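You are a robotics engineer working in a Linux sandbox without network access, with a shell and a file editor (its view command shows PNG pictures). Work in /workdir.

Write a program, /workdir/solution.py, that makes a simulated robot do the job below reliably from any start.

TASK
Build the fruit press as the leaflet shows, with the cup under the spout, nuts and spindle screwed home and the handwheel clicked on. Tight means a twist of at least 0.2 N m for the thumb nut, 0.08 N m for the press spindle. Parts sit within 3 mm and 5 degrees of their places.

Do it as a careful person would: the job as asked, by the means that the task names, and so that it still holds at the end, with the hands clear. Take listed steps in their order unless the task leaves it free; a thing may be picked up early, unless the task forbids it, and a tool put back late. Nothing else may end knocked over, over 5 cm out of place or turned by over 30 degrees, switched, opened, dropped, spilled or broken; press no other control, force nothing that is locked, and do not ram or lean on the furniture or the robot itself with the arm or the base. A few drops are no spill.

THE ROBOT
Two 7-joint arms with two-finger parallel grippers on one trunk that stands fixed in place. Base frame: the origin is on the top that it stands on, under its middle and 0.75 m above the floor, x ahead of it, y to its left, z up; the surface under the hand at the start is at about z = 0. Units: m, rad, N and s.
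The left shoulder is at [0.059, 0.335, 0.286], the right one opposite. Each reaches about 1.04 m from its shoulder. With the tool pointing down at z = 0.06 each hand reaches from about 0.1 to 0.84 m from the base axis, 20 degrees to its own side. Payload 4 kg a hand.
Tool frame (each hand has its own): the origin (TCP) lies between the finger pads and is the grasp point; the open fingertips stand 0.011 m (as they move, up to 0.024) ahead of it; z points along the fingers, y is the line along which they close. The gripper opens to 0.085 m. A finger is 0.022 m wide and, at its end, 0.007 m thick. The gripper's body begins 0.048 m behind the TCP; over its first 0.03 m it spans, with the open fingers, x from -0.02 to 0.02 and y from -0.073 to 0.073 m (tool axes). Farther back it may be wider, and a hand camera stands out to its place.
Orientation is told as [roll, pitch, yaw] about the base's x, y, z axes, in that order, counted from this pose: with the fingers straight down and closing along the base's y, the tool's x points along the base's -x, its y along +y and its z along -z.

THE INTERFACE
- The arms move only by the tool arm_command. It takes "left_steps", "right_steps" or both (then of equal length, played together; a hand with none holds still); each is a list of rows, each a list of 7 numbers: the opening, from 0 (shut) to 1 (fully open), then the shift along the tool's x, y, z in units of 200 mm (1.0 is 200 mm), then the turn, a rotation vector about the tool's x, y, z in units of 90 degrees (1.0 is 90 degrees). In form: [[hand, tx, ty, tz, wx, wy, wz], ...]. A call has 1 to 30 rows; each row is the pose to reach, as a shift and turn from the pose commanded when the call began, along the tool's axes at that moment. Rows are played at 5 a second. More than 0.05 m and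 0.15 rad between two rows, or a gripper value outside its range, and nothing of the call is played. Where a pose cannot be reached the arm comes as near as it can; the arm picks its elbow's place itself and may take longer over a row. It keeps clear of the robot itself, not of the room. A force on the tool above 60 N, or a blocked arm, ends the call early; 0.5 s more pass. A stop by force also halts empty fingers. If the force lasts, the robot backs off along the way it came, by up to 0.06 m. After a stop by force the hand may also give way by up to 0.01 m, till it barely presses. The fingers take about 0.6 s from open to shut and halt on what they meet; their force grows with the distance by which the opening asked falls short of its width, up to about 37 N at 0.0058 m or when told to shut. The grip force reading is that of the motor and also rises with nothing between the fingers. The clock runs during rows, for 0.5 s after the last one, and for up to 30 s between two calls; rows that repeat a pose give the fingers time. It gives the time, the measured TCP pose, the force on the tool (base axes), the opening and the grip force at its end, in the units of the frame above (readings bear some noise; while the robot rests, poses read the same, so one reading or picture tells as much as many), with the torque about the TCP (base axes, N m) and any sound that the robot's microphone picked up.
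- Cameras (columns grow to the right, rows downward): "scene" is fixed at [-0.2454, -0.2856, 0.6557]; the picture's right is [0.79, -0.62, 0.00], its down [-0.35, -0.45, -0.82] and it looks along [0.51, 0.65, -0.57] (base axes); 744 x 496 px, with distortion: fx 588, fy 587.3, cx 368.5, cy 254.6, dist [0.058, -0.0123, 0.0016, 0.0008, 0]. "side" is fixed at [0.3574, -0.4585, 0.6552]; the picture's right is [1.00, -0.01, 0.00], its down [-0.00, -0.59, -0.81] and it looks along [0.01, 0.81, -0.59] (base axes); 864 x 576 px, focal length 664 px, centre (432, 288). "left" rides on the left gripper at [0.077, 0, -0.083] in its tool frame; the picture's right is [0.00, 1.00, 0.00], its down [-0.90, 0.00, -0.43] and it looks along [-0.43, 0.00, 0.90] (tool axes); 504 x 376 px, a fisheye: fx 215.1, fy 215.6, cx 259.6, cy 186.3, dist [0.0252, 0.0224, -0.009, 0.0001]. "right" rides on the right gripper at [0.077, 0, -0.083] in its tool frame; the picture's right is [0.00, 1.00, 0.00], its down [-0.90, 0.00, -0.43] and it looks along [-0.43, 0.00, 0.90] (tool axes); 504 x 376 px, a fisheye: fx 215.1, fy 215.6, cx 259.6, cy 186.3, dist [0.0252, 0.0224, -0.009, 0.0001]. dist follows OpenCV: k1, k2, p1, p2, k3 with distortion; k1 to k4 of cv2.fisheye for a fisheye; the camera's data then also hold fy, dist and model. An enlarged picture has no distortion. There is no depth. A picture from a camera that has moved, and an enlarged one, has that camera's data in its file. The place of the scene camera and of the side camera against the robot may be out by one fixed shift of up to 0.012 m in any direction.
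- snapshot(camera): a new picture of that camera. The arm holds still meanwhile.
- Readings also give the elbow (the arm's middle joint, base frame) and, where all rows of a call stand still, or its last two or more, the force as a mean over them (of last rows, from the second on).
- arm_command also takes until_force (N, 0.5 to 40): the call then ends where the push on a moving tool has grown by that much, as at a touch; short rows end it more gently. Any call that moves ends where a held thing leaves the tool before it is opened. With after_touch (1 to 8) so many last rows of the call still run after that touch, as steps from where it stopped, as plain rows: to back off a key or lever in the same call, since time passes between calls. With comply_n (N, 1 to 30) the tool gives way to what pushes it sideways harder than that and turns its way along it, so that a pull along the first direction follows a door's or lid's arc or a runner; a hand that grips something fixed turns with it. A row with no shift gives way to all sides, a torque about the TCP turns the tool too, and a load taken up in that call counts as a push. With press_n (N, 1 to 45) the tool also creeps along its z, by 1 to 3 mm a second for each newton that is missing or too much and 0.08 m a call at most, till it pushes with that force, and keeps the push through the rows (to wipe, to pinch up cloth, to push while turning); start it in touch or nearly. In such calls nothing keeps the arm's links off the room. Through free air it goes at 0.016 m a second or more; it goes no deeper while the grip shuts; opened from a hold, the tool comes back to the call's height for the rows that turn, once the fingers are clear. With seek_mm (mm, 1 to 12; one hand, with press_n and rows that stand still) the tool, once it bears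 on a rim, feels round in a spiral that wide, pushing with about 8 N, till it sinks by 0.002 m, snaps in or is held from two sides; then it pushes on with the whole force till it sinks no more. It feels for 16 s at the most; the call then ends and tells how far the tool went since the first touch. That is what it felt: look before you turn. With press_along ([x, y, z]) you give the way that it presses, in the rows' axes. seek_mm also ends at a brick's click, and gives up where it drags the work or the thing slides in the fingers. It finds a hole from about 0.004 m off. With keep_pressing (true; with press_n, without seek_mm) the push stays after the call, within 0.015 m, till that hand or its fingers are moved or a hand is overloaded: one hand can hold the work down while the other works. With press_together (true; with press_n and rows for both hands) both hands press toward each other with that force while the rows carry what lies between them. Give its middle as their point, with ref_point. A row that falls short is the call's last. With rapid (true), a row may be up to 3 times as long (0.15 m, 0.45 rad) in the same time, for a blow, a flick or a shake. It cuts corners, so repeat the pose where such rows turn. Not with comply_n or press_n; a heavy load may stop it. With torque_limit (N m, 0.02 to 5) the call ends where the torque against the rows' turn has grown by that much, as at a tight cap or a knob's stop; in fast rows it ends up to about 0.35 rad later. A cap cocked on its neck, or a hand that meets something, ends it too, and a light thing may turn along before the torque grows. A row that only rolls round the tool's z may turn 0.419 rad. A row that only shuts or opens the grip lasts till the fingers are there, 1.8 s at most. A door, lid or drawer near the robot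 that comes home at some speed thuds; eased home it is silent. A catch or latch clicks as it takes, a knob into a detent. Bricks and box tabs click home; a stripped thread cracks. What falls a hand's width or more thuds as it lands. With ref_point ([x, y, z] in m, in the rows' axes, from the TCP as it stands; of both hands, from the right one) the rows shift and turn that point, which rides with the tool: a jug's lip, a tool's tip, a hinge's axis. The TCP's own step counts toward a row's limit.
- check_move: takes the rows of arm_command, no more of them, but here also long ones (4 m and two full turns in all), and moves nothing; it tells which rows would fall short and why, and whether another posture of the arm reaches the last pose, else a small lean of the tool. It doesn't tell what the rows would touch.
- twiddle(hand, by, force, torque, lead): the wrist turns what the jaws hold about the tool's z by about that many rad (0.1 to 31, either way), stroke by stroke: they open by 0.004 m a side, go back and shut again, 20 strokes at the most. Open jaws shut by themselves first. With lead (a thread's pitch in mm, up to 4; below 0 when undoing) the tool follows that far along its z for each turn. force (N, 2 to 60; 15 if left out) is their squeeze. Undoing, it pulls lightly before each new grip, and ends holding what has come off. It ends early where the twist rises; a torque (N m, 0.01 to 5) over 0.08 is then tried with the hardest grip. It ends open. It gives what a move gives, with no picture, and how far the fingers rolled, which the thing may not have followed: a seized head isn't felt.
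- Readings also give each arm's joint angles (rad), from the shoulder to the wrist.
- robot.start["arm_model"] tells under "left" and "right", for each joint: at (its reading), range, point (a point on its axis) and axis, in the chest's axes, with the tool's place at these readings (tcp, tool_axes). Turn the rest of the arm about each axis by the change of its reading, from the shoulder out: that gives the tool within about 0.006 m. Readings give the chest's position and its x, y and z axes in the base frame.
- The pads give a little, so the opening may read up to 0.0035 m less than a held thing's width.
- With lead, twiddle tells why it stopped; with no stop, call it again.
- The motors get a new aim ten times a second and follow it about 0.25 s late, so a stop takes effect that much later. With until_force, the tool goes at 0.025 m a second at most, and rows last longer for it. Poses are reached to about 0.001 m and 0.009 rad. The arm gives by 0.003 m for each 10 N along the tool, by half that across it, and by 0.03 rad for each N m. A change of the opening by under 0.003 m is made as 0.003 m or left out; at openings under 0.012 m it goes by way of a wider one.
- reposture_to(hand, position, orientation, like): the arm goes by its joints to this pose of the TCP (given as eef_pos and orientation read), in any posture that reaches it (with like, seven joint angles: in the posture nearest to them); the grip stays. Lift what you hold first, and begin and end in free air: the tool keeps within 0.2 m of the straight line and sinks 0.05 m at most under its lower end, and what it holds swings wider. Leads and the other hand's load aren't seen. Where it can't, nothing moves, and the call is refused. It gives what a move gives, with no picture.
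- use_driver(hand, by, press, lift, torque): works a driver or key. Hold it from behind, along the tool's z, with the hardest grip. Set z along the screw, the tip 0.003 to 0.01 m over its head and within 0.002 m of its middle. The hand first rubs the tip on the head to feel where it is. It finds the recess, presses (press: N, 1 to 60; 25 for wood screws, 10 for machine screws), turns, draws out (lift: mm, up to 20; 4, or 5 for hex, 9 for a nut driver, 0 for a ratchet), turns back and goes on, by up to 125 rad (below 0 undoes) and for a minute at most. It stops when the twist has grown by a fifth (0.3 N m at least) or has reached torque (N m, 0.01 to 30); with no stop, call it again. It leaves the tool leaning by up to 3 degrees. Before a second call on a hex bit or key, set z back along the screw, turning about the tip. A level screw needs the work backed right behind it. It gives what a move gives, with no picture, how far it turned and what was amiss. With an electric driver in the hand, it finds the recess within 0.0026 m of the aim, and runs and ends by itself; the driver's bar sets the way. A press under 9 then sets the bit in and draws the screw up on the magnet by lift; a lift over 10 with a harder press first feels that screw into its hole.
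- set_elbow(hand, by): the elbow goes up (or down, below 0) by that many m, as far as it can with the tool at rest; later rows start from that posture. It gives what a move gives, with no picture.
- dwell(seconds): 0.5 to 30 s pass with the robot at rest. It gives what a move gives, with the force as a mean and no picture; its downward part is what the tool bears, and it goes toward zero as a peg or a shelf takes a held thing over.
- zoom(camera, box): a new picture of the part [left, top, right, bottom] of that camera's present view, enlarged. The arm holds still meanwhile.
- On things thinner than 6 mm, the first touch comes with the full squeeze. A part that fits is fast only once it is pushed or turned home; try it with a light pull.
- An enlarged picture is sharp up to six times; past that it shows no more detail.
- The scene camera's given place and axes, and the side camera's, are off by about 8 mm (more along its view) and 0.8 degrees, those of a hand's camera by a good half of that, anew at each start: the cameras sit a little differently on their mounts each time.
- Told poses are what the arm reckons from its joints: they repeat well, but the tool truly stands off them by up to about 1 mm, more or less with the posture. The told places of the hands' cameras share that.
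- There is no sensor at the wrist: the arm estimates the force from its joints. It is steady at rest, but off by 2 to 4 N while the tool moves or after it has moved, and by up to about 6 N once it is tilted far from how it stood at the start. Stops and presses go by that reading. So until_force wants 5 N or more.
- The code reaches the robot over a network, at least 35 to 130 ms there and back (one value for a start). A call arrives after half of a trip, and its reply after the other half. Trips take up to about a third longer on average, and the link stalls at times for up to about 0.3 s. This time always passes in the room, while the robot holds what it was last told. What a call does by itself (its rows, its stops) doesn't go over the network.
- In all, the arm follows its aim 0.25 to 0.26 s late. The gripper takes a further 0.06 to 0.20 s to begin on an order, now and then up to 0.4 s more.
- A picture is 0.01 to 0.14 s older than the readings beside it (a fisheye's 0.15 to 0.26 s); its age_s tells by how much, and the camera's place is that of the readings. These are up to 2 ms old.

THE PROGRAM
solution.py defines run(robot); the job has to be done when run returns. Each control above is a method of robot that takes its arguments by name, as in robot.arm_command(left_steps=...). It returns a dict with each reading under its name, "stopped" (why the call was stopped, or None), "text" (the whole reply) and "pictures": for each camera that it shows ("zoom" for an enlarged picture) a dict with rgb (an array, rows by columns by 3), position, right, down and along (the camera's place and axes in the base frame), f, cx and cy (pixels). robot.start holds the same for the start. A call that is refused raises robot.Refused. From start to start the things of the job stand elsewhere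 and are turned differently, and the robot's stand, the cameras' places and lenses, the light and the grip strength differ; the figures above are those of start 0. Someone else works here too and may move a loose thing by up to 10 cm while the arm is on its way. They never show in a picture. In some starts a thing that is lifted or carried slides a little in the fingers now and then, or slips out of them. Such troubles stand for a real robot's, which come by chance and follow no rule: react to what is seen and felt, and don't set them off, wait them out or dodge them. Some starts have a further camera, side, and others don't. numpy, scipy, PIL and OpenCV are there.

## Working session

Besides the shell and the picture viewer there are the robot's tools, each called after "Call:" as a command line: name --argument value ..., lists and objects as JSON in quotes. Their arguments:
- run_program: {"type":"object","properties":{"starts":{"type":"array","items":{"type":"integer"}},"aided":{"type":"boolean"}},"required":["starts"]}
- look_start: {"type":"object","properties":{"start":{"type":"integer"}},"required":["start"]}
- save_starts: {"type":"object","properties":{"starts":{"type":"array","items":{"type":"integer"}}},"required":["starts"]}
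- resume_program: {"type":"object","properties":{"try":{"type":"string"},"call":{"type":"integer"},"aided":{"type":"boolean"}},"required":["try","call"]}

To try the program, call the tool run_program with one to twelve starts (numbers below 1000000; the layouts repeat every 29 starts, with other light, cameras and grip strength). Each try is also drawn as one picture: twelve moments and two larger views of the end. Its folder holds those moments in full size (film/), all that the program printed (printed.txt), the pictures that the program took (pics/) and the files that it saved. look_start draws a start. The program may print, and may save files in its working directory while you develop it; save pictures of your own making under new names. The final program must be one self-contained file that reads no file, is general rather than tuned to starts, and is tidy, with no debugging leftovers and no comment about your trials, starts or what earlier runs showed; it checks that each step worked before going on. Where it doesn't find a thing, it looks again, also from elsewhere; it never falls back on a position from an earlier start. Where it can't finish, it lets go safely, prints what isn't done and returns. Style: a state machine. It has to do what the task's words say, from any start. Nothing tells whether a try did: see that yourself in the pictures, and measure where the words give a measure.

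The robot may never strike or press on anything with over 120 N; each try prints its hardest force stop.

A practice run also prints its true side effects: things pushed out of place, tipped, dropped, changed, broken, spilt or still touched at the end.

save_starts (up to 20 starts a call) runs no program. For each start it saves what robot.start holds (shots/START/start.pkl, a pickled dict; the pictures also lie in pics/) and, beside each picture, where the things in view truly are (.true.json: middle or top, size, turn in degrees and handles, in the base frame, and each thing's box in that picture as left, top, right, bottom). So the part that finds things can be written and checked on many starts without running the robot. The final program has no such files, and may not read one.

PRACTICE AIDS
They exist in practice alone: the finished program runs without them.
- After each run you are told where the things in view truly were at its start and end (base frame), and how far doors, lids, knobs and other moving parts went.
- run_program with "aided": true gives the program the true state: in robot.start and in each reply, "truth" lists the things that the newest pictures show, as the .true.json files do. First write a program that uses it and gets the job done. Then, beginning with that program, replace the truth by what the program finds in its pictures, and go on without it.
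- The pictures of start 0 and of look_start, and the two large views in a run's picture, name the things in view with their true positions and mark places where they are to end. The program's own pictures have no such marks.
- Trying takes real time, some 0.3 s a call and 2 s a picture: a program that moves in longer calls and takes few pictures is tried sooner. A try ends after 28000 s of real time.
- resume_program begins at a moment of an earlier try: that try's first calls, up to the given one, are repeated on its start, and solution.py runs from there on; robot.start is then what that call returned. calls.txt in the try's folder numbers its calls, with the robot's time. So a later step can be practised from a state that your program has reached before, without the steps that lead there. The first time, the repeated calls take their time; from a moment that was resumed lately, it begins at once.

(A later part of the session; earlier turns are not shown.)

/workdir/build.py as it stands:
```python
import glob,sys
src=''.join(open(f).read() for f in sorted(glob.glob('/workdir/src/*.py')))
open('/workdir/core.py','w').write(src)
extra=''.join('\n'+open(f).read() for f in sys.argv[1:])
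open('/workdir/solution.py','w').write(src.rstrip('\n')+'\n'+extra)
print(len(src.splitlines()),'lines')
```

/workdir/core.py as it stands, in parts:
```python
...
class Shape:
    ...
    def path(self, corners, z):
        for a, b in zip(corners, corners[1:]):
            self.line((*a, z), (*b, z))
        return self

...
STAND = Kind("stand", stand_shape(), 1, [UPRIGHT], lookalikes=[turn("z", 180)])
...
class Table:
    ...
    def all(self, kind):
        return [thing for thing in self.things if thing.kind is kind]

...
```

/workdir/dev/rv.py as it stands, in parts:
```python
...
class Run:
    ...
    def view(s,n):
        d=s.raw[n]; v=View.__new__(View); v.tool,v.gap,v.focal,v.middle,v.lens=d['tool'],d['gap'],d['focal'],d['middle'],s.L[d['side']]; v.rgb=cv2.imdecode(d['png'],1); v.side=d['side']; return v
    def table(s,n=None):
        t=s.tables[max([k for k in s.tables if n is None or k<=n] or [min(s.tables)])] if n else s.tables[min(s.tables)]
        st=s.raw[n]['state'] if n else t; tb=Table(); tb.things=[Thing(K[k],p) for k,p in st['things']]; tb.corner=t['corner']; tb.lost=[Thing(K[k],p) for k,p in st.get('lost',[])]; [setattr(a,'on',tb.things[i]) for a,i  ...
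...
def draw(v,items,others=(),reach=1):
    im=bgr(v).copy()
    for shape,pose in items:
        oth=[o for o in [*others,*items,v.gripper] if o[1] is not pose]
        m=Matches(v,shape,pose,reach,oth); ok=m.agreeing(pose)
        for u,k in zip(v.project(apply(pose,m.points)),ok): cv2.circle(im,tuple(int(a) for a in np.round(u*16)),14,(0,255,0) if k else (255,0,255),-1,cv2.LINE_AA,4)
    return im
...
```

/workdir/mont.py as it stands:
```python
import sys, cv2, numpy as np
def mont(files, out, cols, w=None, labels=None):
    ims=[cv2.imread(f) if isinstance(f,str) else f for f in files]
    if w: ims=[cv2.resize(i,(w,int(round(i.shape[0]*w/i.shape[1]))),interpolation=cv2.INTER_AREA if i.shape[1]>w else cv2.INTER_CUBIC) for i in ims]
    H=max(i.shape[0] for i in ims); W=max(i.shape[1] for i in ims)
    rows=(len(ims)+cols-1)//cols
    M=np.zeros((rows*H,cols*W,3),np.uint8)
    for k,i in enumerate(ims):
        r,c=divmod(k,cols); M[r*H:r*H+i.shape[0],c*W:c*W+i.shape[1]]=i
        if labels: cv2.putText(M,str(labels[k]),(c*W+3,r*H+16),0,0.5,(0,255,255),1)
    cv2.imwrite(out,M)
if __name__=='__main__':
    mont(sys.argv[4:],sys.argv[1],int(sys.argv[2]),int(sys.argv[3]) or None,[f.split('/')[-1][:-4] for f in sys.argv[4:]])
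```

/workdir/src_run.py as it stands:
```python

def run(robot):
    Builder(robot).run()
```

```bash
cd /workdir; cat src/f_parts.py; cat dev/rv.py; cat dev/dg.py; ls runs | tail -30
```

```text
# ---------------------------------------------------------------------------------------- parts


@dataclass(eq=False)
class Pinch:
    """Where the pads meet a part: they close along the y axis of the place, and their tips pass it by up to reach.

    They come down its z axis, or pitched from it by up to the sweep.
    """

    place: np.ndarray
    width: float
    play: float
    reach: float
    cost: float = 0.0
    sweep: int = 144

    @property
    def opening(self):
        return min(self.width + 2 * self.play, FULL_OPENING)

    def grip(self, pitch, depth):
        """The tool's pose in the part's frame."""
        return self.place @ pointing(0, pitch) @ shift(z=depth - fingertip(self.width))


@dataclass(eq=False)
class Kind:
    """A sort of thing: its shape, how often it repeats itself round its z axis, how it can lie and be held.

    It may be put down in one of its rests; after a fall it may also lie propped up in one of its tilts.
    """

    name: str
    shape: Shape
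    symmetry: int
    rests: list
    pinches: list = field(default_factory=list)
    reversible: bool = False
    lookalikes: list = field(default_factory=list)
    tilts: list = field(default_factory=list)

    def turns(self):
        """The changes of pose that leave it as it is."""
        ends = [np.eye(4), shift(z=2 * self.shape.centre[2]) @ OVERTURNED][:1 + self.reversible]
        return [end @ turn("z", 360 * k / self.symmetry) for end in ends for k in range(self.symmetry)]

    @functools.lru_cache(maxsize=None)
    def admits(self, pinch, pitch, depth):
        """Whether the open hand is clear of it in a grip."""
        return self.shape.distances(apply(pinch.grip(pitch, depth), hand_skin(pinch.opening))).min() > -0.5

    def resting(self, rest):
        """The pose on the table with the middle over the origin."""
        pose = rest @ shift(*-self.shape.centre)
        return raised(pose, -apply(pose, self.shape.vertices)[:, 2].min())


ROUND = 24
UPRIGHT, ON_FACE, ON_SIDE, OVERTURNED = np.eye(4), turn("x", 90), turn("y", 90), turn("y", 180)
SPOUT_UP = turn("y", -60)  # Let go like this, the pan settles upright.
STAND = Kind("stand", stand_shape(), 1, [UPRIGHT], lookalikes=[turn("z", 180)])
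LEAFLET = Kind("leaflet", leaflet_shape(), 1, [UPRIGHT])
RACK = Kind("rack", rack_shape(False), 2, [UPRIGHT])
FULL_RACK = Kind("rack", rack_shape(True), 2, [UPRIGHT])
HOLDER = Kind("holder", holder_shape(), ROUND, [UPRIGHT])
CUP = Kind("cup", cup_shape(), ROUND, [UPRIGHT, ON_SIDE, OVERTURNED], [Pinch(shift(z=21), 42, 9, 7)],
           lookalikes=[shift(z=38.6) @ OVERTURNED])
PAN = Kind("pan", pan_shape(), 1, [UPRIGHT, OVERTURNED, SPOUT_UP],
           [*(Pinch(turn("z", azimuth) @ flat(60.6, 0, yaw, 18), 3.5, 2, 6.5) for azimuth in (180, 120, -120, 60, -60) for yaw in (90, -90)),
            *(Pinch(flat(77, 0, yaw, 7) @ OVERTURNED, 23.6, 6, 6, cost=6) for yaw in (0, 180))],
           lookalikes=[turn("z", azimuth) for azimuth in range(60, 360, 60)])
STAVE = Kind("stave", stave_shape(), 2, [UPRIGHT, ON_FACE, ON_SIDE],
             [Pinch(shift(z=60), 8, 7, 8), Pinch(flat(0, 0, 90, 60), 36, 6, 8, cost=3), Pinch(flat(0, 0, 90, 40), 36, 5, 6, cost=8),
              Pinch(shift(z=35) @ ON_FACE, 70, 5, 6, cost=10)],
             reversible=True)
HOOP = Kind("hoop", hoop_shape(), 6, [UPRIGHT, OVERTURNED, ON_FACE],
            [*(Pinch(turn("z", 30) @ flat(42.5, 0, yaw, 13), 12, 5, 4.5, sweep=84) for yaw in (90, -90)),
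             *(Pinch(turn("z", 30) @ flat(46.75, 0, yaw) @ OVERTURNED, 3.5, 5, 6, cost=6, sweep=72) for yaw in (90, -90))],
            lookalikes=[shift(z=16) @ OVERTURNED])
PLUNGER = Kind("plunger", plunger_shape(), ROUND, [UPRIGHT, turn("y", 111)], [Pinch(shift(z=68), 18, 8, 7)])
YOKE = Kind("yoke", yoke_shape(), 2, [UPRIGHT, OVERTURNED, ON_FACE, ON_SIDE],
            [*(Pinch(shift(x, 0, 10), 30, 8, 7, cost=abs(x) / 6) for x in (0, 35, -35)),
             *(Pinch(shift(x, 0, 8) @ ON_FACE, 16, 8, 7, cost=6) for x in (30, -30))])
NUT = Kind("nut", nut_shape(), ROUND, [UPRIGHT, OVERTURNED, ON_SIDE], [Pinch(shift(z=10.5), 27.6, 8, 7.5)],
           lookalikes=[shift(z=16) @ OVERTURNED])
SPINDLE = Kind("spindle", spindle_shape(), ROUND, [ON_SIDE],
               [Pinch(shift(z=33.5), 28, 8, 5.5), Pinch(shift(z=12), 10.6, 4, 5, cost=8), Pinch(shift(z=54), 10, 4, 5, cost=10),
                *(Pinch(shift(z=27) @ turn("x", roll), 54, 6, 6, cost=14) for roll in (90, -90))],
               lookalikes=[shift(z=67) @ OVERTURNED], tilts=[turn("y", 70.5), turn("y", 124.7)])
WHEEL = Kind("handwheel", wheel_shape(), ROUND, [UPRIGHT, OVERTURNED, ON_SIDE], [Pinch(shift(z=9), 55, 9, 6)],
             lookalikes=[shift(z=18) @ OVERTURNED])


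@dataclass(eq=False)
class Thing:
    """A thing on the table, or in its place on another one."""

    kind: Kind
    pose: np.ndarray
    on: "Thing" = None

    @property
    def body(self):
        return self.kind.shape, self.pose

    @property
    def middle(self):
        return apply(self.pose, self.kind.shape.centre)

    @property
    def bottom(self):
        return apply(self.pose, self.kind.shape.vertices)[:, 2].min()

    @property
    def top(self):
        return apply(self.pose, self.kind.shape.vertices)[:, 2].max()

    def rides_on(self, other):
        return self.on is not None and (self.on is other or self.on.rides_on(other))

    def distance_from(self, pose):
        """How far (mm and degrees) it is from a pose, or from the nearest one that looks the same."""
        shifted = norm(self.middle - apply(pose, self.kind.shape.centre))
        if self.kind.symmetry == ROUND:
            return shifted, min(angle_between((self.pose @ same)[:3, 2], pose[:3, 2]) for same in self.kind.turns[::ROUND])
        return shifted, np.degrees(min(norm(untwist(inv(pose) @ self.pose @ same)[3:]) for same in self.kind.turns))

    def nearest(self, pose):
        """Of the poses that look the same as a given one, that which is turned least from its own."""
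        return max((pose @ same for same in self.kind.turns), key=lambda alike: (alike * self.pose)[:3, :3].sum())

    def is_at(self, pose, millimetres, degrees):
        return bool(np.less(self.distance_from(pose), (millimetres, degrees)).all())

    def sits_at(self, pose, perch=0.0):
        """Whether it stands in a place or up to its perch above it; heights are seen less well than the rest."""
        height = self.middle[2] - apply(pose, self.kind.shape.centre)[2]
        return -6 < height < perch + 4.5 and self.is_at(raised(pose, height), 2.8, 4.5)


@dataclass(eq=False)
class Step:
    """One step of the leaflet: a part's place on a base thing, and how it gets there.

    The part is let down from the hover height, after a look at the base within the focus radius. One
    that has to be screwed or pressed home first comes to rest by its perch above the place. One whose
    grip would get in the way is let go by its drop above it.
    """

    name: str
    kind: Kind
    base: Kind
    place: np.ndarray
    hover: float
    focus: float
    perch: float = 0.0
    lead: float = 0.0
    torque: float = 0.0
    drop: float = 0.0
    part: Thing = None
    done: bool = False
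    attempts: int = 0
    daring: int = 0
    pushes: int = 0
    failures: list = field(default_factory=list)


def leaflet_steps():
    """The staves by the posts come first, while they can be held by their edges."""
    slots = [turn("z", azimuth) @ flat(STAVE_RADIUS, 0, 90, 4) for azimuth in (90, -90, 150, -150, 30, -30)]
    return [
        Step("cup", CUP, STAND, shift(SEAT_X, 0, 14), 10, 70),
        Step("pan", PAN, STAND, shift(z=PLATFORM), 14, 100),
        *(Step(f"stave {number}", STAVE, PAN, slot, 22, 55) for number, slot in enumerate(slots, 1)),
        Step("hoop", HOOP, PAN, shift(z=61), 19, 85, drop=5.5),
        Step("plunger", PLUNGER, HOOP, shift(z=-45), 68, 75),
        Step("yoke", YOKE, STAND, flat(0, 0, 90, POST_TOP), 42, 130),
        *(Step(f"thumb nut {number}", NUT, YOKE, shift(x, 0, 16), 28, 70, 8.4, 1.25, 0.3) for number, x in ((1, POST_Y), (2, -POST_Y))),
        Step("spindle", SPINDLE, YOKE, shift(z=-5.5), 36, 70, 12.2, 3.0, 0.15),
        Step("handwheel", WHEEL, YOKE, shift(z=36), 22, 90, 2.8),
    ]
"""helpers for looking at logged runs"""
import sys,pickle,glob,os; sys.path.insert(0,'/workdir'); sys.path.insert(0,'/workdir/dev')
from core import *
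from mont import mont
np.set_printoptions(precision=2,suppress=True,linewidth=200)
K={k.name:k for k in (STAND,LEAFLET,RACK,HOLDER,CUP,PAN,STAVE,HOOP,PLUNGER,YOKE,NUT,SPINDLE,WHEEL)}
def folder(r): return r if os.path.isdir(r) else sorted(glob.glob(f'/workdir/runs/*{r}'))[-1]
def show(T): return np.r_[T[:3,3],np.degrees(Rotation.from_matrix(T[:3,:3]).as_euler('xyz'))]
class Run:
    def __init__(s,r):
        s.dir=folder(r); s.raw={}
        with open(s.dir+'/views.pkl','rb') as f:
            while True:
                try: d=pickle.load(f); s.raw[d['n']]=d
                except EOFError: break
        s.tables={int(os.path.basename(f)[5:-4]):pickle.load(open(f,'rb')) for f in glob.glob(s.dir+'/table*.pkl')}
        t=s.tables[min(s.tables)]; s.L={h:Lens(t['lens'][h]) for h in t['lens']}
        for h in s.L: s.L[h].error=t['err'][h]
    def view(s,n):
        d=s.raw[n]; v=View.__new__(View); v.tool,v.gap,v.focal,v.middle,v.lens=d['tool'],d['gap'],d['focal'],d['middle'],s.L[d['side']]; v.rgb=cv2.imdecode(d['png'],1); v.side=d['side']; return v
    def table(s,n=None):
        t=s.tables[max([k for k in s.tables if n is None or k<=n] or [min(s.tables)])] if n else s.tables[min(s.tables)]
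        st=s.raw[n]['state'] if n else t; tb=Table(); tb.things=[Thing(K[k],p) for k,p in st['things']]; tb.corner=t['corner']; tb.lost=[Thing(K[k],p) for k,p in st.get('lost',[])]; [setattr(a,'on',tb.things[i]) for a,i in zip(tb.things,st.get('on',[])) if i is not None]; tb.clutter=t['clutter'].astype(np.float32); return tb
PAL=np.uint8([dict(wood=(120,170,210),oak=(30,80,150),grey=(160,160,160),green=(40,140,40),red=(0,0,220),brass=(0,220,220),blue=(220,60,0))[t[0]] for t in TINTS])
def tintpic(v): return PAL[v.tints]
def bgr(v): return np.ascontiguousarray(v.rgb[...,::-1])
def draw(v,items,others=(),reach=1):
    im=bgr(v).copy()
    for shape,pose in items:
        oth=[o for o in [*others,*items,v.gripper] if o[1] is not pose]
        m=Matches(v,shape,pose,reach,oth); ok=m.agreeing(pose)
        for u,k in zip(v.project(apply(pose,m.points)),ok): cv2.circle(im,tuple(int(a) for a in np.round(u*16)),14,(0,255,0) if k else (255,0,255),-1,cv2.LINE_AA,4)
    return im
if __name__=='__main__':
    # rv.py RUN n n n ... : logged overlays (or raw views); prefix t for tints
    R=Run(sys.argv[1]); ims=[]
    for a in sys.argv[2:]:
        n=int(a.lstrip('tr')); f=f'{R.dir}/v{n:03d}.jpg'
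        ims.append(tintpic(R.view(n)) if a[0]=='t' else cv2.imread(f) if os.path.exists(f) and a[0]!='r' else bgr(R.view(n)))
    mont(ims,'/workdir/tmp/m.png',min(len(ims),3 if len(ims)<10 else 4),None if len(ims)<10 else 378,sys.argv[2:])
def mappic(tb):
    h=height_map([t.body for t in tb.things]); c=tb.clutter
    im=np.zeros((*MAP_SIZE,3),np.uint8); im[...,1]=np.where(h>0,70+h*.7,0).clip(0,255); im[...,2]=np.where(c>0,70+c,0).clip(0,255); im[...,0]=(c>200)*200
    r,q=cells_of(tb.corner); im[r]=255; im[:,q]=255
    return im[::-1,::-1][20:370,30:780].copy()
# dg.py RUN:n ... : what choose does at a logged state
import sys,time; sys.path.insert(0,'/workdir/dev')
from rv import *
from multiprocessing import Pool
def job(a):
    r,_,n=a.partition(':'); t0=time.process_time(); tb=Run(r).table(int(n)); out=[]
    b=Builder.__new__(Builder); b.table=tb; b.steps=leaflet_steps(); b.stand=tb.all(STAND)[0]; b.doubts=[]; b.searches=99; b.transfer=None
    b.doubt=lambda p: State.CHOOSE
    import core; core.print=lambda *a: None
    for s in b.steps:
        b.step=s
        if b.base is None: break
        place=b.base.pose@s.place
        p=next((p for p in b.loose_parts() if p.kind is s.kind and p.on and p.is_at(place,4,6)),None)
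        if p: s.part,s.done=p,True
    first=None
    for _ in range(9):
        try: r=b.choose()
        except Setback as e: out.append('SETBACK'); continue
        first=first or b.step
        if r is State.FINISH or b.step is not first: break
        if r is State.APPROACH:
            t=b.transfer; lean=lambda P: round(np.degrees(np.arccos(min(1,-(P@t.grip)[2,2]))))
            out.append(f"{b.part.kind.name} {t.side[0]} {t.cost:.0f} w{t.pinch.width:g} {lean(t.source)}/{lean(t.goal)}"+('' if t.final else ' RELAY'))
            if len(out)==1 and b.part.top<45:
                d=Planner(tb,b.part).push(); out.append(f'(push would be {d and (d[0],show(d[1]).round(),d[2].round())})')
            b.part.pose=t.goal; b.part.on=None
        if r is State.PUSH:
            side,tool,way=b.way_out; out.append(f'PUSH {b.part.kind.name} {side} {show(tool).round()} {way.round()}'); b.part.pose=shift(*way)@b.part.pose; b.step.pushes+=1
        if r in (State.SCREW,State.PRESS): break
        out[-1:]=[f'{o} {time.process_time()-t0:.0f}s' for o in out[-1:]]
    return f'{a}: '+'; '.join(out)
if __name__=='__main__':
    with Pool(2) as p:
        for s in p.imap(job,sys.argv[1:]): print(s,flush=True)
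045_start71
045_start79
045_start80
046_start76
046_start79
046_start80
047_start103
047_start24
047_start49
047_start71
047_start76
047_start79
047_start80
047_start82
047_start84
047_start91
047_start93
047_start97
048_start103
048_start24
048_start49
048_start71
048_start76
048_start79
048_start80
048_start82
048_start84
048_start91
048_start93
048_start97
```

```bash
cd /workdir; export OMP_NUM_THREADS=1 OPENCV_FOR_THREADS_NUM=1; python3 build.py src_run.py; cat dev/ev.sh; cat x2.py | head -80; ls runs/048_start93 | head -20
```

```text
2212 lines
#!/bin/bash
# ev.sh RUN [from-pattern] [lines]: the main events after a pattern
awk -v p="${2:-INJECT}" '$0~p{on=1} on' /workdir/runs/*$1/log.txt | grep -E "INJECT|EXC|adopt|plan |FAIL|REFUSED|SEEK|SEARCH|REVIEW|views|stop .*limit|blocked|Error" | grep -v "print" | sed -E 's/ c[0-9]+ cpu/ /; s/ +/ /g; s/-0\. /0 /g; s/ 0\. / 0 /g; s/\.[0-9]( |\])/\1/g; s/ d \[[^]]*\]//; s/\. / /g' | cut -c1-${4:-150} | head -${3:-30}


# ---- development logging (not part of the final program)
import pickle, time, os, sys, traceback, warnings
warnings.filterwarnings('ignore', 'Gimbal')
np.set_printoptions(precision=1, suppress=True, linewidth=220)
LOG = dict(n=0, t=0.0, b=None, calls=0, merits=[])
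def say(*a):
    with open('log.txt', 'a') as f: f.write(f"[{LOG['t']:.0f} c{LOG['calls']} cpu{time.process_time():.0f}] " + ' '.join(str(x) for x in a) + '\n')
def show(T): return np.r_[T[:3, 3], np.degrees(Rotation.from_matrix(T[:3, :3]).as_euler('xyz'))]
def diff(A, B):
    d = untwist(inv(A) @ B); return np.r_[d[:3], np.degrees(d[3:])]
def pack(v): return dict(tool=v.tool, gap=v.gap, focal=v.focal, middle=v.middle, side=v.side, png=cv2.imencode('.jpg', v.rgb, [1, 96, cv2.IMWRITE_JPEG_SAMPLING_FACTOR, cv2.IMWRITE_JPEG_SAMPLING_FACTOR_444])[1])
def draw(v, items, others=(), reach=1):
    im = np.ascontiguousarray(v.rgb[..., ::-1]).copy()
    for shape, pose in items:
        m = Matches(v, shape, pose, reach, [*others, v.gripper]); ok = m.agreeing(pose)
        for u, k in zip(v.project(apply(pose, m.points)), ok): cv2.circle(im, tuple(int(a) for a in np.round(u * 16)), 14, (0, 255, 0) if k else (255, 0, 255), -1, cv2.LINE_AA, 4)
    return im
def snapshot_state(b):
    T = b.table.things
    return dict(things=[(t.kind.name, t.pose) for t in T], on=[T.index(t.on) if t.on in T else None for t in T], lost=[(t.kind.name, t.pose) for t in b.table.lost],
                corner=b.table.corner, err={s: h.lens.error.copy() for s, h in b.hands.items()}, done=[s.done for s in b.steps],
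                joints={s: h.joints for s, h in b.hands.items()}, t=LOG['t'], calls=LOG['calls'])
class Spy:
    def __init__(s, robot): s.r = robot; s.start = robot.start; s.Refused = robot.Refused
    def __getattr__(s, name):
        def call(**k):
            LOG['calls'] += 1
            try: r = getattr(s.r, name)(**k)
            except s.r.Refused as e: say('  REFUSED', name, str(e)[:200], np.round(LOG['b'].hand.joints, 2).tolist(), np.round(k.get('like', 0), 2).tolist()); raise
            LOG['t'] = r.get('time_s', LOG['t'])
            if 'truth' in r and name == 'zoom': LOG['truth'] = r['truth']
            if 'seek_mm' in k: say('  SEEK')
            if r.get('stopped') or r.get('heard'): say('  stop', name, (r.get('stopped') or '')[:110], 'heard', r.get('heard'))
            return r
        return call
_zoom = Hand.zoom
def zoom(s, box):
    v = _zoom(s, box); v.side = s.side; v.n = LOG['n'] = LOG['n'] + 1; LOG['last'] = v
    with open('views.pkl', 'ab') as f: pickle.dump(dict(pack(v), n=v.n, state=snapshot_state(LOG['b']), truth=LOG.pop('truth', None)), f)
    return v
Hand.zoom = zoom
_match = Table.match
def match(s, thing, views, doubt, *a, **k):
    LOG['merits'] = []; r = _match(s, thing, views, doubt, *a, **k); v = views[-1]; m = LOG['merits']
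    what = 'many' if len(views) > 1 else 'base' if doubt is STEADY else 'held' if doubt is IN_HAND else 'measure'
    say(f'  v{v.n}', what, thing.kind.name, 'OK' if r[0] > CONVINCING else 'FAIL', '%.2f' % r[0], '(%.2f %.2f of %d)' % (m[0], max(m[1:]), len(m) - 1) if m[1:] else '', 'd', diff(thing.pose, r[1]), '->', show(r[1]))
    if len(views) == 1: cv2.imwrite(f'v{v.n:03d}.jpg', draw(v, [(thing.kind.shape, r[1])], s.around(thing, r[1])))
    return r
Table.match = match
_judge = judge
def judge(*a, **k):
    r = _judge(*a, **k); LOG['merits'].append(r[0]); return r
_adopt = Table.adopt
def adopt(s, thing, matches):
    r = _adopt(s, thing, matches); m = sorted(matches, key=lambda m: -m[0])
    say('  adopt', r, thing.kind.name, *(('%.2f' % m[0][0], show(m[0][1]), 'next', ['%.2f' % k for k, p in m if norm(p[:3, 3] - m[0][1][:3, 3]) > 15][:2]) if m else ()))
    return r
Table.adopt = adopt
_review = Table.review
def review(s, views, p): say('  views', [v.n for v in views]); return _review(s, views, p)
Table.review = review
def wrap_state(name):
    f = getattr(Builder, name)
    def g(s):
        say(name.upper(), s.step.name if s.step else '', s.hand.side, s.doubts[0] if name == 'review' else '')
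        try: r = f(s)
        except Exception as e: say('  EXC', type(e).__name__, e); raise
        if name == 'choose' and r is State.APPROACH:
            t = s.transfer; lean = lambda P: round(np.degrees(np.arccos(min(1, -(P @ t.grip)[2, 2]))))
            say('  plan', s.step.name.replace(' ', '_'), s.part.kind.name, t.side, 'cost %.1f' % t.cost, 'w', t.pinch.width, 'lean', lean(t.source), lean(t.goal), '' if t.final else 'RELAY', show(t.source), show(t.goal))
        if name == 'calibrate': say('  lens', *[h.lens.error * [1, 1, 1, 1e3, 1e3, 1e3] for h in s.hands.values()], show(s.stand.pose), s.table.corner, np.round(LOG['merits'][-4:], 2).tolist())
        if name in ('take_stock', 'search'): pickle.dump(dict(snapshot_state(s), clutter=s.table.clutter.astype(np.uint16), lens={k: h.lens.data for k, h in s.hands.items()}), open(f'table{LOG["n"]}.pkl', 'wb'))
        return r
    setattr(Builder, name, g)
for _s in State: wrap_state(_s.name.lower())
def run(robot):
    b = LOG['b'] = Builder(Spy(robot))
    try: b.run()
calls.txt
film
film.png
log.txt
printed.txt
solution.py
table178.pkl
table214.pkl
table47.pkl
v048.jpg
v049.jpg
v050.jpg
v051.jpg
v052.jpg
v053.jpg
v054.jpg
v055.jpg
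v056.jpg
v057.jpg
v058.jpg
```

```bash
cd /workdir; cat runs/048_start93/printed.txt | grep -n -i -E "drop|review|lost|hoop" | head -80 | cut -c1-200
```

```text
(no output)
```

```bash
cd /workdir; grep -n -E "INJECT|views|many" runs/048_start93/log.txt | cut -c1-170 | head -70; echo; grep -n -E "INJECT|views|many" runs/048_start80/log.txt | cut -c1-170 | head -70
```

```text
4:[94 c61 cpu24]   v38 many stand OK 0.91 (0.91 0.76 of 1) d [ 0.1 -0.1 -0.1 -0.  -0.1  0. ] -> [ 400.7   29.4   -0.2   -0.1    0.  -178.4]
5:[94 c61 cpu25]   v38 many stand OK 0.91 (0.91 0.76 of 1) d [-0. -0. -0. -0.  0.  0.] -> [ 400.7   29.4   -0.3   -0.1    0.  -178.4]
6:[130 c78 cpu29]   v46 many stand OK 0.91 (0.91 0.74 of 1) d [-0.  0. -0.  0.  0. -0.] -> [ 400.8   29.1   -0.7    0.     0.  -178.4]
7:[130 c78 cpu30]   v46 many stand OK 0.91 (0.91 0.74 of 1) d [-0.  0. -0.  0.  0.  0.] -> [ 400.8   29.1   -0.7    0.     0.  -178.4]
161:[582 c373 cpu108]   views [112, 113, 114]
162:[582 c373 cpu109]   v114 many stand OK 0.90  d [-0.3  0.3 -0.8  0.1  0.1 -0.5] -> [ 401.1   29.1   -0.8    0.1    0.1 -178.4]
163:[582 c373 cpu109]   v114 many stave OK 0.94  d [ 0.5  0.  -1.5  0.6 -0.2 -0.9] -> [402.2  -8.9  62.4   0.6  -0.2   1.5]
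164:[582 c373 cpu109]   v114 many stave OK 0.88  d [ 0.9 -0.4 -1.1 -0.1  0.2  0.6] -> [366.9   8.3  62.9  -0.1   0.2 -56.9]
165:[582 c373 cpu110]   v114 many stave OK 0.91  d [-0.  -2.  -1.4 -0.9 -0.2  0.4] -> [436.8  11.4  62.5  -0.9  -0.2  62.8]
166:[582 c373 cpu110]   v114 many stave OK 0.95  d [-0.7  0.3 -1.4 -0.2 -0.1  0.6] -> [ 365.6   49.3   62.5   -0.2   -0.1 -116.9]
167:[582 c373 cpu110]   v114 many stave OK 0.90  d [ 0.3 -0.4 -3.4 -0.  -0.1  0.7] -> [433.6  52.2  60.5  -0.   -0.1 123.1]
168:[582 c373 cpu110]   v114 many stave OK 0.94  d [-0.5 -1.8 -1.6 -1.2  0.3  0.6] -> [ 398.7   71.8   62.4   -1.2    0.3 -176.9]
169:[582 c373 cpu110]   v114 many pan OK 0.91  d [-0.7  0.3 -1.8 -0.5  0.2  0.3] -> [ 400.7   30.2   58.1   -0.5    0.2 -177.2]
170:[582 c373 cpu110]   v114 many cup OK 0.99  d [-0.3 -1.7 -2.7 -1.6  0.2  0. ] -> [ 305.1   27.5   11.3   -1.6    0.2 -177.9]
171:[582 c373 cpu111]   v114 many yoke OK 0.96  d [-0.2  1.3 -2.9 -0.1  0.2 -0. ] -> [212.6   8.1  -2.9  -0.1   0.2  88. ]
197:[676 c432 cpu118]   INJECT plunger 0.27 [ 434.4 -108.6  223.1    0.4   -0.   126.1]
204:[705 c442 cpu119]   views [126, 127, 128]
205:[705 c442 cpu120]   v128 many stand OK 0.92  d [ 0.4  0.2 -0.6  0.  -0.  -0.4] -> [ 400.4   29.2   -0.6    0.    -0.  -178.3]
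206:[705 c442 cpu120]   v128 many rack OK 0.85  d [ 2.2 -0.7  0.1  0.  -0.   0. ] -> [ 314.9 -202.     0.1    0.1    0.1   90.1]
207:[705 c442 cpu120]   v128 many hoop OK 0.99  d [ 0.9 -0.2 -1.  -0.5 -0.   0. ] -> [ 399.4   30.8  120.    -0.4   -0.  -177.5]
208:[705 c442 cpu120]   v128 many pan OK 0.95  d [ 0.   0.1 -1.5 -0.1  0.2  0. ] -> [ 400.3   30.6   58.4   -0.1    0.2 -177.4]
235:[803 c505 cpu126]   INJECT yoke 0.85 [372.2  32.8 231.7  -0.5  -0.1 -88.7]
242:[831 c515 cpu127]   views [140, 141, 142]
243:[831 c515 cpu131]   v142 many stand OK 0.77 (0.77 0.74 of 6) d [-0.  -0.2 -0.4  0.   0.1 -0.8] -> [ 400.8   29.6   -0.4    0.     0.1 -178.7]
244:[831 c515 cpu132]   v142 many hoop OK 0.70 (0.70 0.70 of 5) d [ 0.8 -0.1 -0.7 -0.1 -0.  -0. ] -> [ 399.    30.8  120.2   -0.1   -0.  -177.5]
245:[831 c515 cpu133]   v142 many plunger OK 0.75 (0.75 0.65 of 4) d [ 0.2 -0.6 -0.6  0.4 -0.6 -0. ] -> [ 399.5   31.4   75.3    0.4   -0.6 -177.5]
246:[831 c515 cpu134]   v142 many pan OK 0.75 (0.75 0.59 of 4) d [-0.7 -0.1 -0.3 -0.7  0.7  0.3] -> [ 401.    30.7   59.7   -0.7    0.7 -177.2]
247:[831 c515 cpu134]   v142 many cup OK 0.82  d [-0.8 -0.4 -0.7  0.6  0.3  0. ] -> [ 305.6   26.2   13.3    0.6    0.3 -177.9]
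257:[891 c535 cpu172]   INJECT yoke 0.67 [391.5  30.6 232.2  -0.3  -0.  -88.1]
263:[922 c546 cpu174]   views [146, 147, 148]
264:[922 c546 cpu174]   v148 many stand OK 0.88  d [-0.1  0.2 -0.9 -0.   0.1 -0.5] -> [ 400.9   29.1   -0.9   -0.     0.1 -178.4]
265:[922 c546 cpu176]   v148 many hoop FAIL 0.42 (0.42 0.53 of 4) d [ 1.   1.9 -0.8  0.1  1.7 -1.1] -> [ 398.9   28.9  120.2    0.1    1.7 -178.6]
266:[922 c546 cpu176]   v148 many plunger OK 0.82  d [ 0.2 -0.  -1.2  0.3  0.1  0. ] -> [ 399.6   30.8   74.7    0.3    0.1 -177.5]
267:[922 c546 cpu177]   v148 many stave FAIL 0.23 (0.23 0.22 of 4) d [ 1.2 -1.4 -1.9 -2.5 -0.1 -6.7] -> [403.3 -10.2  62.1  -2.5  -0.2  -4.2]
268:[922 c546 cpu178]   v148 many stave FAIL 0.11 (0.11 0.15 of 4) d [-1.4 -0.1 -0.6  0.   2.4 -3.5] -> [366.1  10.5  63.4  -0.1   2.4 -60.9]
269:[922 c546 cpu178]   v148 many stave FAIL 0.23 (0.23 0.25 of 4) d [ 0.1  0.  -0.8  0.3 -3.   0.3] -> [435.4  12.5  63.1   0.2  -3.   62.9]
270:[922 c546 cpu179]   v148 many stave FAIL 0.08 (0.08 0.13 of 4) d [ 1.  -0.7  0.2  0.8 -1.9 -1.2] -> [ 364.2   48.3   64.1    0.8   -1.9 -118.7]
271:[922 c546 cpu180]   v148 many stave FAIL 0.23 (0.23 0.31 of 4) d [-2.6  1.7 -3.1  1.4 -0.4 -1.4] -> [433.6  48.8  60.9   1.5  -0.3 121.1]
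272:[922 c546 cpu180]   v148 many stave FAIL 0.18 (0.18 0.18 of 4) d [-1.7  0.5 -1.6  1.3 -0.9  3.3] -> [ 400.3   69.6   62.4    1.3   -0.9 -174.2]
273:[922 c546 cpu182]   v148 many pan OK 0.57 (0.57 0.49 of 4) d [-0.4  0.8 -1.2  0.5 -0.  -0.1] -> [ 400.8   29.9   58.7    0.5   -0.  -177.6]
274:[922 c546 cpu183]   v148 many cup OK 0.75 (0.75 0.76 of 6) d [-0.5 -0.6 -1.2  0.2 -0.2  0. ] -> [ 305.3   26.4   12.8    0.2   -0.2 -177.9]
297:[1047 c597 cpu414]   views [179, 180, 181]
298:[1047 c597 cpu417]   v181 many stand OK 0.80 (0.80 0.81 of 6) d [ 0.1  0.1 -0.8  0.   0.  -0.7] -> [ 400.7   29.3   -0.8    0.     0.  -178.5]
299:[1047 c597 cpu418]   v181 many hoop FAIL 0.28 (0.28 0.34 of 4) d [-2.6 -0.3 -0.9 -0.4 -0.3 -0.5] -> [451.9  36.  186.4  49.6 -56.4 122.3]
300:[1047 c597 cpu418]   v181 many yoke OK 0.84  d [-0.1  0.1 -0.   0.4  0.   0.1] -> [365.7  27.8 154.1 170.7  -0.2 -88. ]
301:[1047 c597 cpu419]   v181 many plunger OK 0.65 (0.65 0.57 of 4) d [ 1.1 -0.8 -1.5  0.1 -0.5  0. ] -> [ 398.7   31.5   74.5    0.1   -0.5 -177.5]
302:[1047 c597 cpu420]   v181 many pan OK 0.67 (0.67 0.59 of 4) d [-0.5  0.5 -1.1  0.4  0.2  0. ] -> [ 400.8   30.1   58.8    0.4    0.2 -177.4]
303:[1047 c597 cpu420]   v181 many cup OK 0.92  d [-0.8 -0.4 -1.3  0.5  0.1  0. ] -> [ 305.7   26.2   12.7    0.5    0.1 -177.9]
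313:[1107 c605 cpu559]   views [182, 183, 184]
314:[1107 c605 cpu559]   v184 many holder OK 0.98  d [-0.5  0.4 -0.8 -0.   0.   0. ] -> [ 425.4 -265.3   -0.8   -0.     0.     0. ]
315:[1107 c605 cpu560]   v184 many rack OK 0.74 (0.74 0.71 of 6) d [-1.  -0.4 -0.6  0.  -0.  -0.1] -> [ 314.6 -205.2   -0.6    0.1    0.    90. ]
337:[1228 c656 cpu737]   views [215, 216, 217]
338:[1228 c656 cpu738]   v217 many stand OK 0.90  d [-0.2 -0.2 -0.9 -0.1  0.1 -0.5] -> [ 401.    29.6   -0.9   -0.1    0.1 -178.4]
339:[1228 c656 cpu738]   v217 many yoke OK 0.92  d [-0.2  0.3  0.1  0.8 -0.1  0. ] -> [365.4  27.9 154.1 171.1  -0.1 -88. ]
340:[1228 c656 cpu739]   v217 many stave FAIL 0.13 (0.13 0.14 of 4) d [-0.3 -1.  -0.6 -0.9  0.8  0.9] -> [361.9   5.6  79.1  27.3   5.6 -43.9]
341:[1228 c656 cpu740]   v217 many plunger OK 0.62 (0.62 0.54 of 4) d [ 0.5 -0.8 -1.1 -0.   0.1 -0. ] -> [ 399.3   31.5   74.9   -0.     0.1 -177.5]
342:[1228 c656 cpu741]   v217 many pan OK 0.71 (0.71 0.61 of 4) d [-0.3  0.3 -1.1  0.1  0.2  0.1] -> [ 400.6   30.3   58.9    0.1    0.2 -177.4]
343:[1228 c656 cpu741]   v217 many cup OK 0.99  d [-0.2 -0.8 -1.4  0.1 -0.3  0. ] -> [ 305.1   26.6   12.6    0.1   -0.3 -177.9]
353:[1285 c664 cpu892]   views [218, 219, 220]
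354:[1285 c664 cpu893]   v220 many holder OK 0.77 (0.77 0.78 of 6) d [-0.5  1.  -1.2  0.  -0.   0. ] -> [ 425.4 -264.7   -1.2    0.     0.     0. ]
355:[1285 c664 cpu894]   v220 many rack OK 0.77 (0.68 0.77 of 6) d [-1.   1.8 -0.4  0.  -0.  -0.5] -> [ 312.4 -205.2   -0.5    0.     0.    89.6]

4:[98 c60 cpu27]   v38 many stand OK 0.88 (0.88 0.72 of 1) d [ 0. -0.  0. -0. -0.  0.] -> [404.8  23.7   0.9  -0.3   0.  177.9]
5:[98 c60 cpu29]   v38 many stand OK 0.88 (0.88 0.71 of 1) d [-0.  -0.2  0.  -0.1  0.   0. ] -> [404.9  23.5   0.6  -0.2   0.  177.9]
6:[135 c77 cpu33]   v46 many stand OK 0.91 (0.91 0.74 of 1) d [ 0. -0. -0. -0. -0. -0.] -> [404.8  22.9   0.2  -0.   -0.  177.9]
7:[135 c77 cpu34]   v46 many stand OK 0.91 (0.91 0.74 of 1) d [ 0. -0.  0. -0. -0. -0.] -> [404.8  22.9   0.2  -0.   -0.  177.9]
161:[591 c367 cpu109]   views [113, 114, 115]
162:[591 c367 cpu110]   v115 many stand OK 0.92  d [-0.3 -0.2  0.2  0.1  0.1  0. ] -> [404.9  22.7   0.2   0.1   0.1 177.9]
163:[591 c367 cpu110]   v115 many stave OK 0.91  d [ 0.4 -0.9 -0.   0.   0.2 -0.1] -> [403.7 -18.3  64.    0.    0.2  -2.1]
164:[591 c367 cpu110]   v115 many stave OK 0.94  d [ 0.4 -0.7 -0.7  0.3 -0.  -0.1] -> [439.    1.2  63.3   0.3  -0.   57.9]
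165:[591 c367 cpu110]   v115 many stave OK 0.95  d [ 1.2  0.7 -0.2  0.5 -0.  -0.4] -> [370.9   2.8  63.8   0.5  -0.  -62.4]
166:[591 c367 cpu110]   v115 many stave OK 0.96  d [ 0.7 -0.9 -0.6 -0.5 -0.4 -0.2] -> [440.   41.7  63.4  -0.5  -0.4 117.8]
167:[591 c367 cpu110]   v115 many stave OK 0.94  d [ 0.1 -0.5 -0.2 -0.9  0.2 -0. ] -> [ 370.6   43.3   63.8   -0.9    0.2 -122. ]
168:[591 c367 cpu111]   v115 many stave OK 0.94  d [-0.4 -1.2  0.1 -1.2  0.1 -0.3] -> [406.5  62.7  64.1  -1.2   0.1 177.7]
169:[591 c367 cpu111]   v115 many pan OK 0.95  d [-0.6  0.1  0.1 -0.  -0.   0.2] -> [405.2  22.   60.1  -0.   -0.  178.2]
170:[591 c367 cpu111]   v115 many cup OK 0.99  d [-0.3 -0.7 -0.1 -0.  -0.4 -0. ] -> [309.   26.8  13.9   0.   -0.4 177.9]
171:[591 c367 cpu111]   v115 many yoke OK 0.93  d [-0.1 -0.8 -0.9 -0.2 -0.  -0.1] -> [227.1  26.4  -0.9  -0.2  -0.   93.6]
197:[671 c417 cpu119]   INJECT plunger 0.68 [ 404.5  -42.1  242.7    0.4   -0.  -130. ]
203:[697 c426 cpu120]   views [127, 128, 129]
204:[697 c426 cpu121]   v129 many stand OK 0.85  d [-0.6 -1.1  0.1 -0.3  0.1  0. ] -> [405.2  23.6   0.1  -0.3   0.1 177.9]
205:[697 c426 cpu122]   v129 many hoop FAIL 0.43 (0.43 0.54 of 4) d [-1.9  0.8 -3.6  7.2  6.2  1.7] -> [ 406.6   21.2  117.4    7.3    6.1 -179.7]
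206:[697 c426 cpu123]   v129 many stave FAIL 0.27 (0.27 0.26 of 4) d [1.5 0.6 2.6 0.5 0.3 0.8] -> [405.  -16.8  66.7   0.5   0.3  -1.1]
207:[697 c426 cpu123]   v129 many stave FAIL 0.31 (0.31 0.41 of 4) d [-1.1  1.1 -3.3  0.3 -0.  -3.2] -> [436.8   0.9  60.7   0.3  -0.   55. ]
208:[697 c426 cpu124]   v129 many stave FAIL 0.31 (0.31 0.41 of 4) d [-1.   0.7  0.1  1.   0.2 -0.8] -> [370.    4.6  64.2   1.    0.2 -62.7]
209:[697 c426 cpu125]   v129 many stave FAIL 0.12 (0.12 0.15 of 4) d [ 0.1 -1.7 -1.  -1.3 -1.3 -0.7] -> [441.1  41.6  63.   -1.3  -1.3 117.5]
210:[697 c426 cpu126]   v129 many stave FAIL 0.13 (0.13 0.23 of 4) d [-0.6 -1.7 -0.6 -0.8  2.5  2.4] -> [ 370.    44.3   63.4   -0.8    2.5 -119.4]
211:[697 c426 cpu126]   v129 many stave FAIL 0.08 (0.08 0.18 of 4) d [-1.7 -3.4  0.5 -1.8  1.6 -0.4] -> [407.9  64.9  64.5  -1.8   1.6 177.8]
212:[697 c426 cpu128]   v129 many pan OK 0.59 (0.59 0.48 of 4) d [-0.6 -0.  -0.1  0.3  0.5  0. ] -> [405.3  22.1  59.9   0.3   0.5 178.2]
213:[697 c426 cpu128]   v129 many cup OK 0.82  d [-1.1 -0.1 -0.7  1.   0.3 -0. ] -> [309.7  26.2  13.3   1.    0.3 177.9]
235:[820 c480 cpu370]   views [160, 161, 162]
249:[880 c490 cpu550]   views [163, 164, 165]
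250:[880 c490 cpu550]   v165 many stand OK 0.81  d [-0.1 -1.   0.2 -0.2  0.  -0.1] -> [404.7  23.4   0.2  -0.2   0.  177.8]
251:[880 c490 cpu552]   v165 many pan OK 0.57 (0.57 0.45 of 4) d [-0.3 -0.7  0.8 -0.6  0.3  0.2] -> [405.1  22.7  60.8  -0.6   0.3 178.3]
252:[880 c490 cpu552]   v165 many cup OK 0.85  d [-0.3 -1.   0.4  0.3 -0.3  0. ] -> [308.9  27.1  14.4   0.3  -0.3 177.9]
253:[880 c490 cpu552]   v165 many yoke OK 0.85  d [ 0.8 -0.9 -0.3  0.1 -0.2 -0.1] -> [227.1  27.3  -0.3   0.1  -0.2  93.6]
263:[937 c498 cpu677]   views [166, 167, 168]
264:[937 c498 cpu678]   v168 many rack OK 0.76 (0.71 0.76 of 6) d [ 1.4 -2.  -0.9  0.  -0.   0.2] -> [ 225.3 -204.7   -0.9    0.    -0.1   94.2]
265:[937 c498 cpu679]   v168 many plunger FAIL 0.37 (0.37 0.43 of 4) d [-0.4  1.1 -1.  -1.4  0.7  0. ] -> [ 196.5 -189.3   25.     4.6   31.  -114.8]
```

```bash
cd /workdir; export OMP_NUM_THREADS=1 OPENCV_FOR_THREADS_NUM=1; cat > tmp/t1.py <<'E'
import sys; sys.path.insert(0,'/workdir/dev')
from rv import *
ims=[]
for r,ns in (('048_start93',(146,147,148)),('048_start80',(127,128,129))):
    R=Run(r); tb=R.table(ns[0])
    for n in ns:
        v=R.view(n); im=draw(v,[t.body for t in tb.things if t.on],[tb.all(STAND)[0].body])
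        h,w=im.shape[:2]; ims.append(cv2.resize(im[h//6:h*5//6,w//6:w*5//6],None,fx=1.5,fy=1.5))
mont(ims,'tmp/m.png',3,None,['']*6)
E
python3 tmp/t1.py
```

```text
(no output)
```

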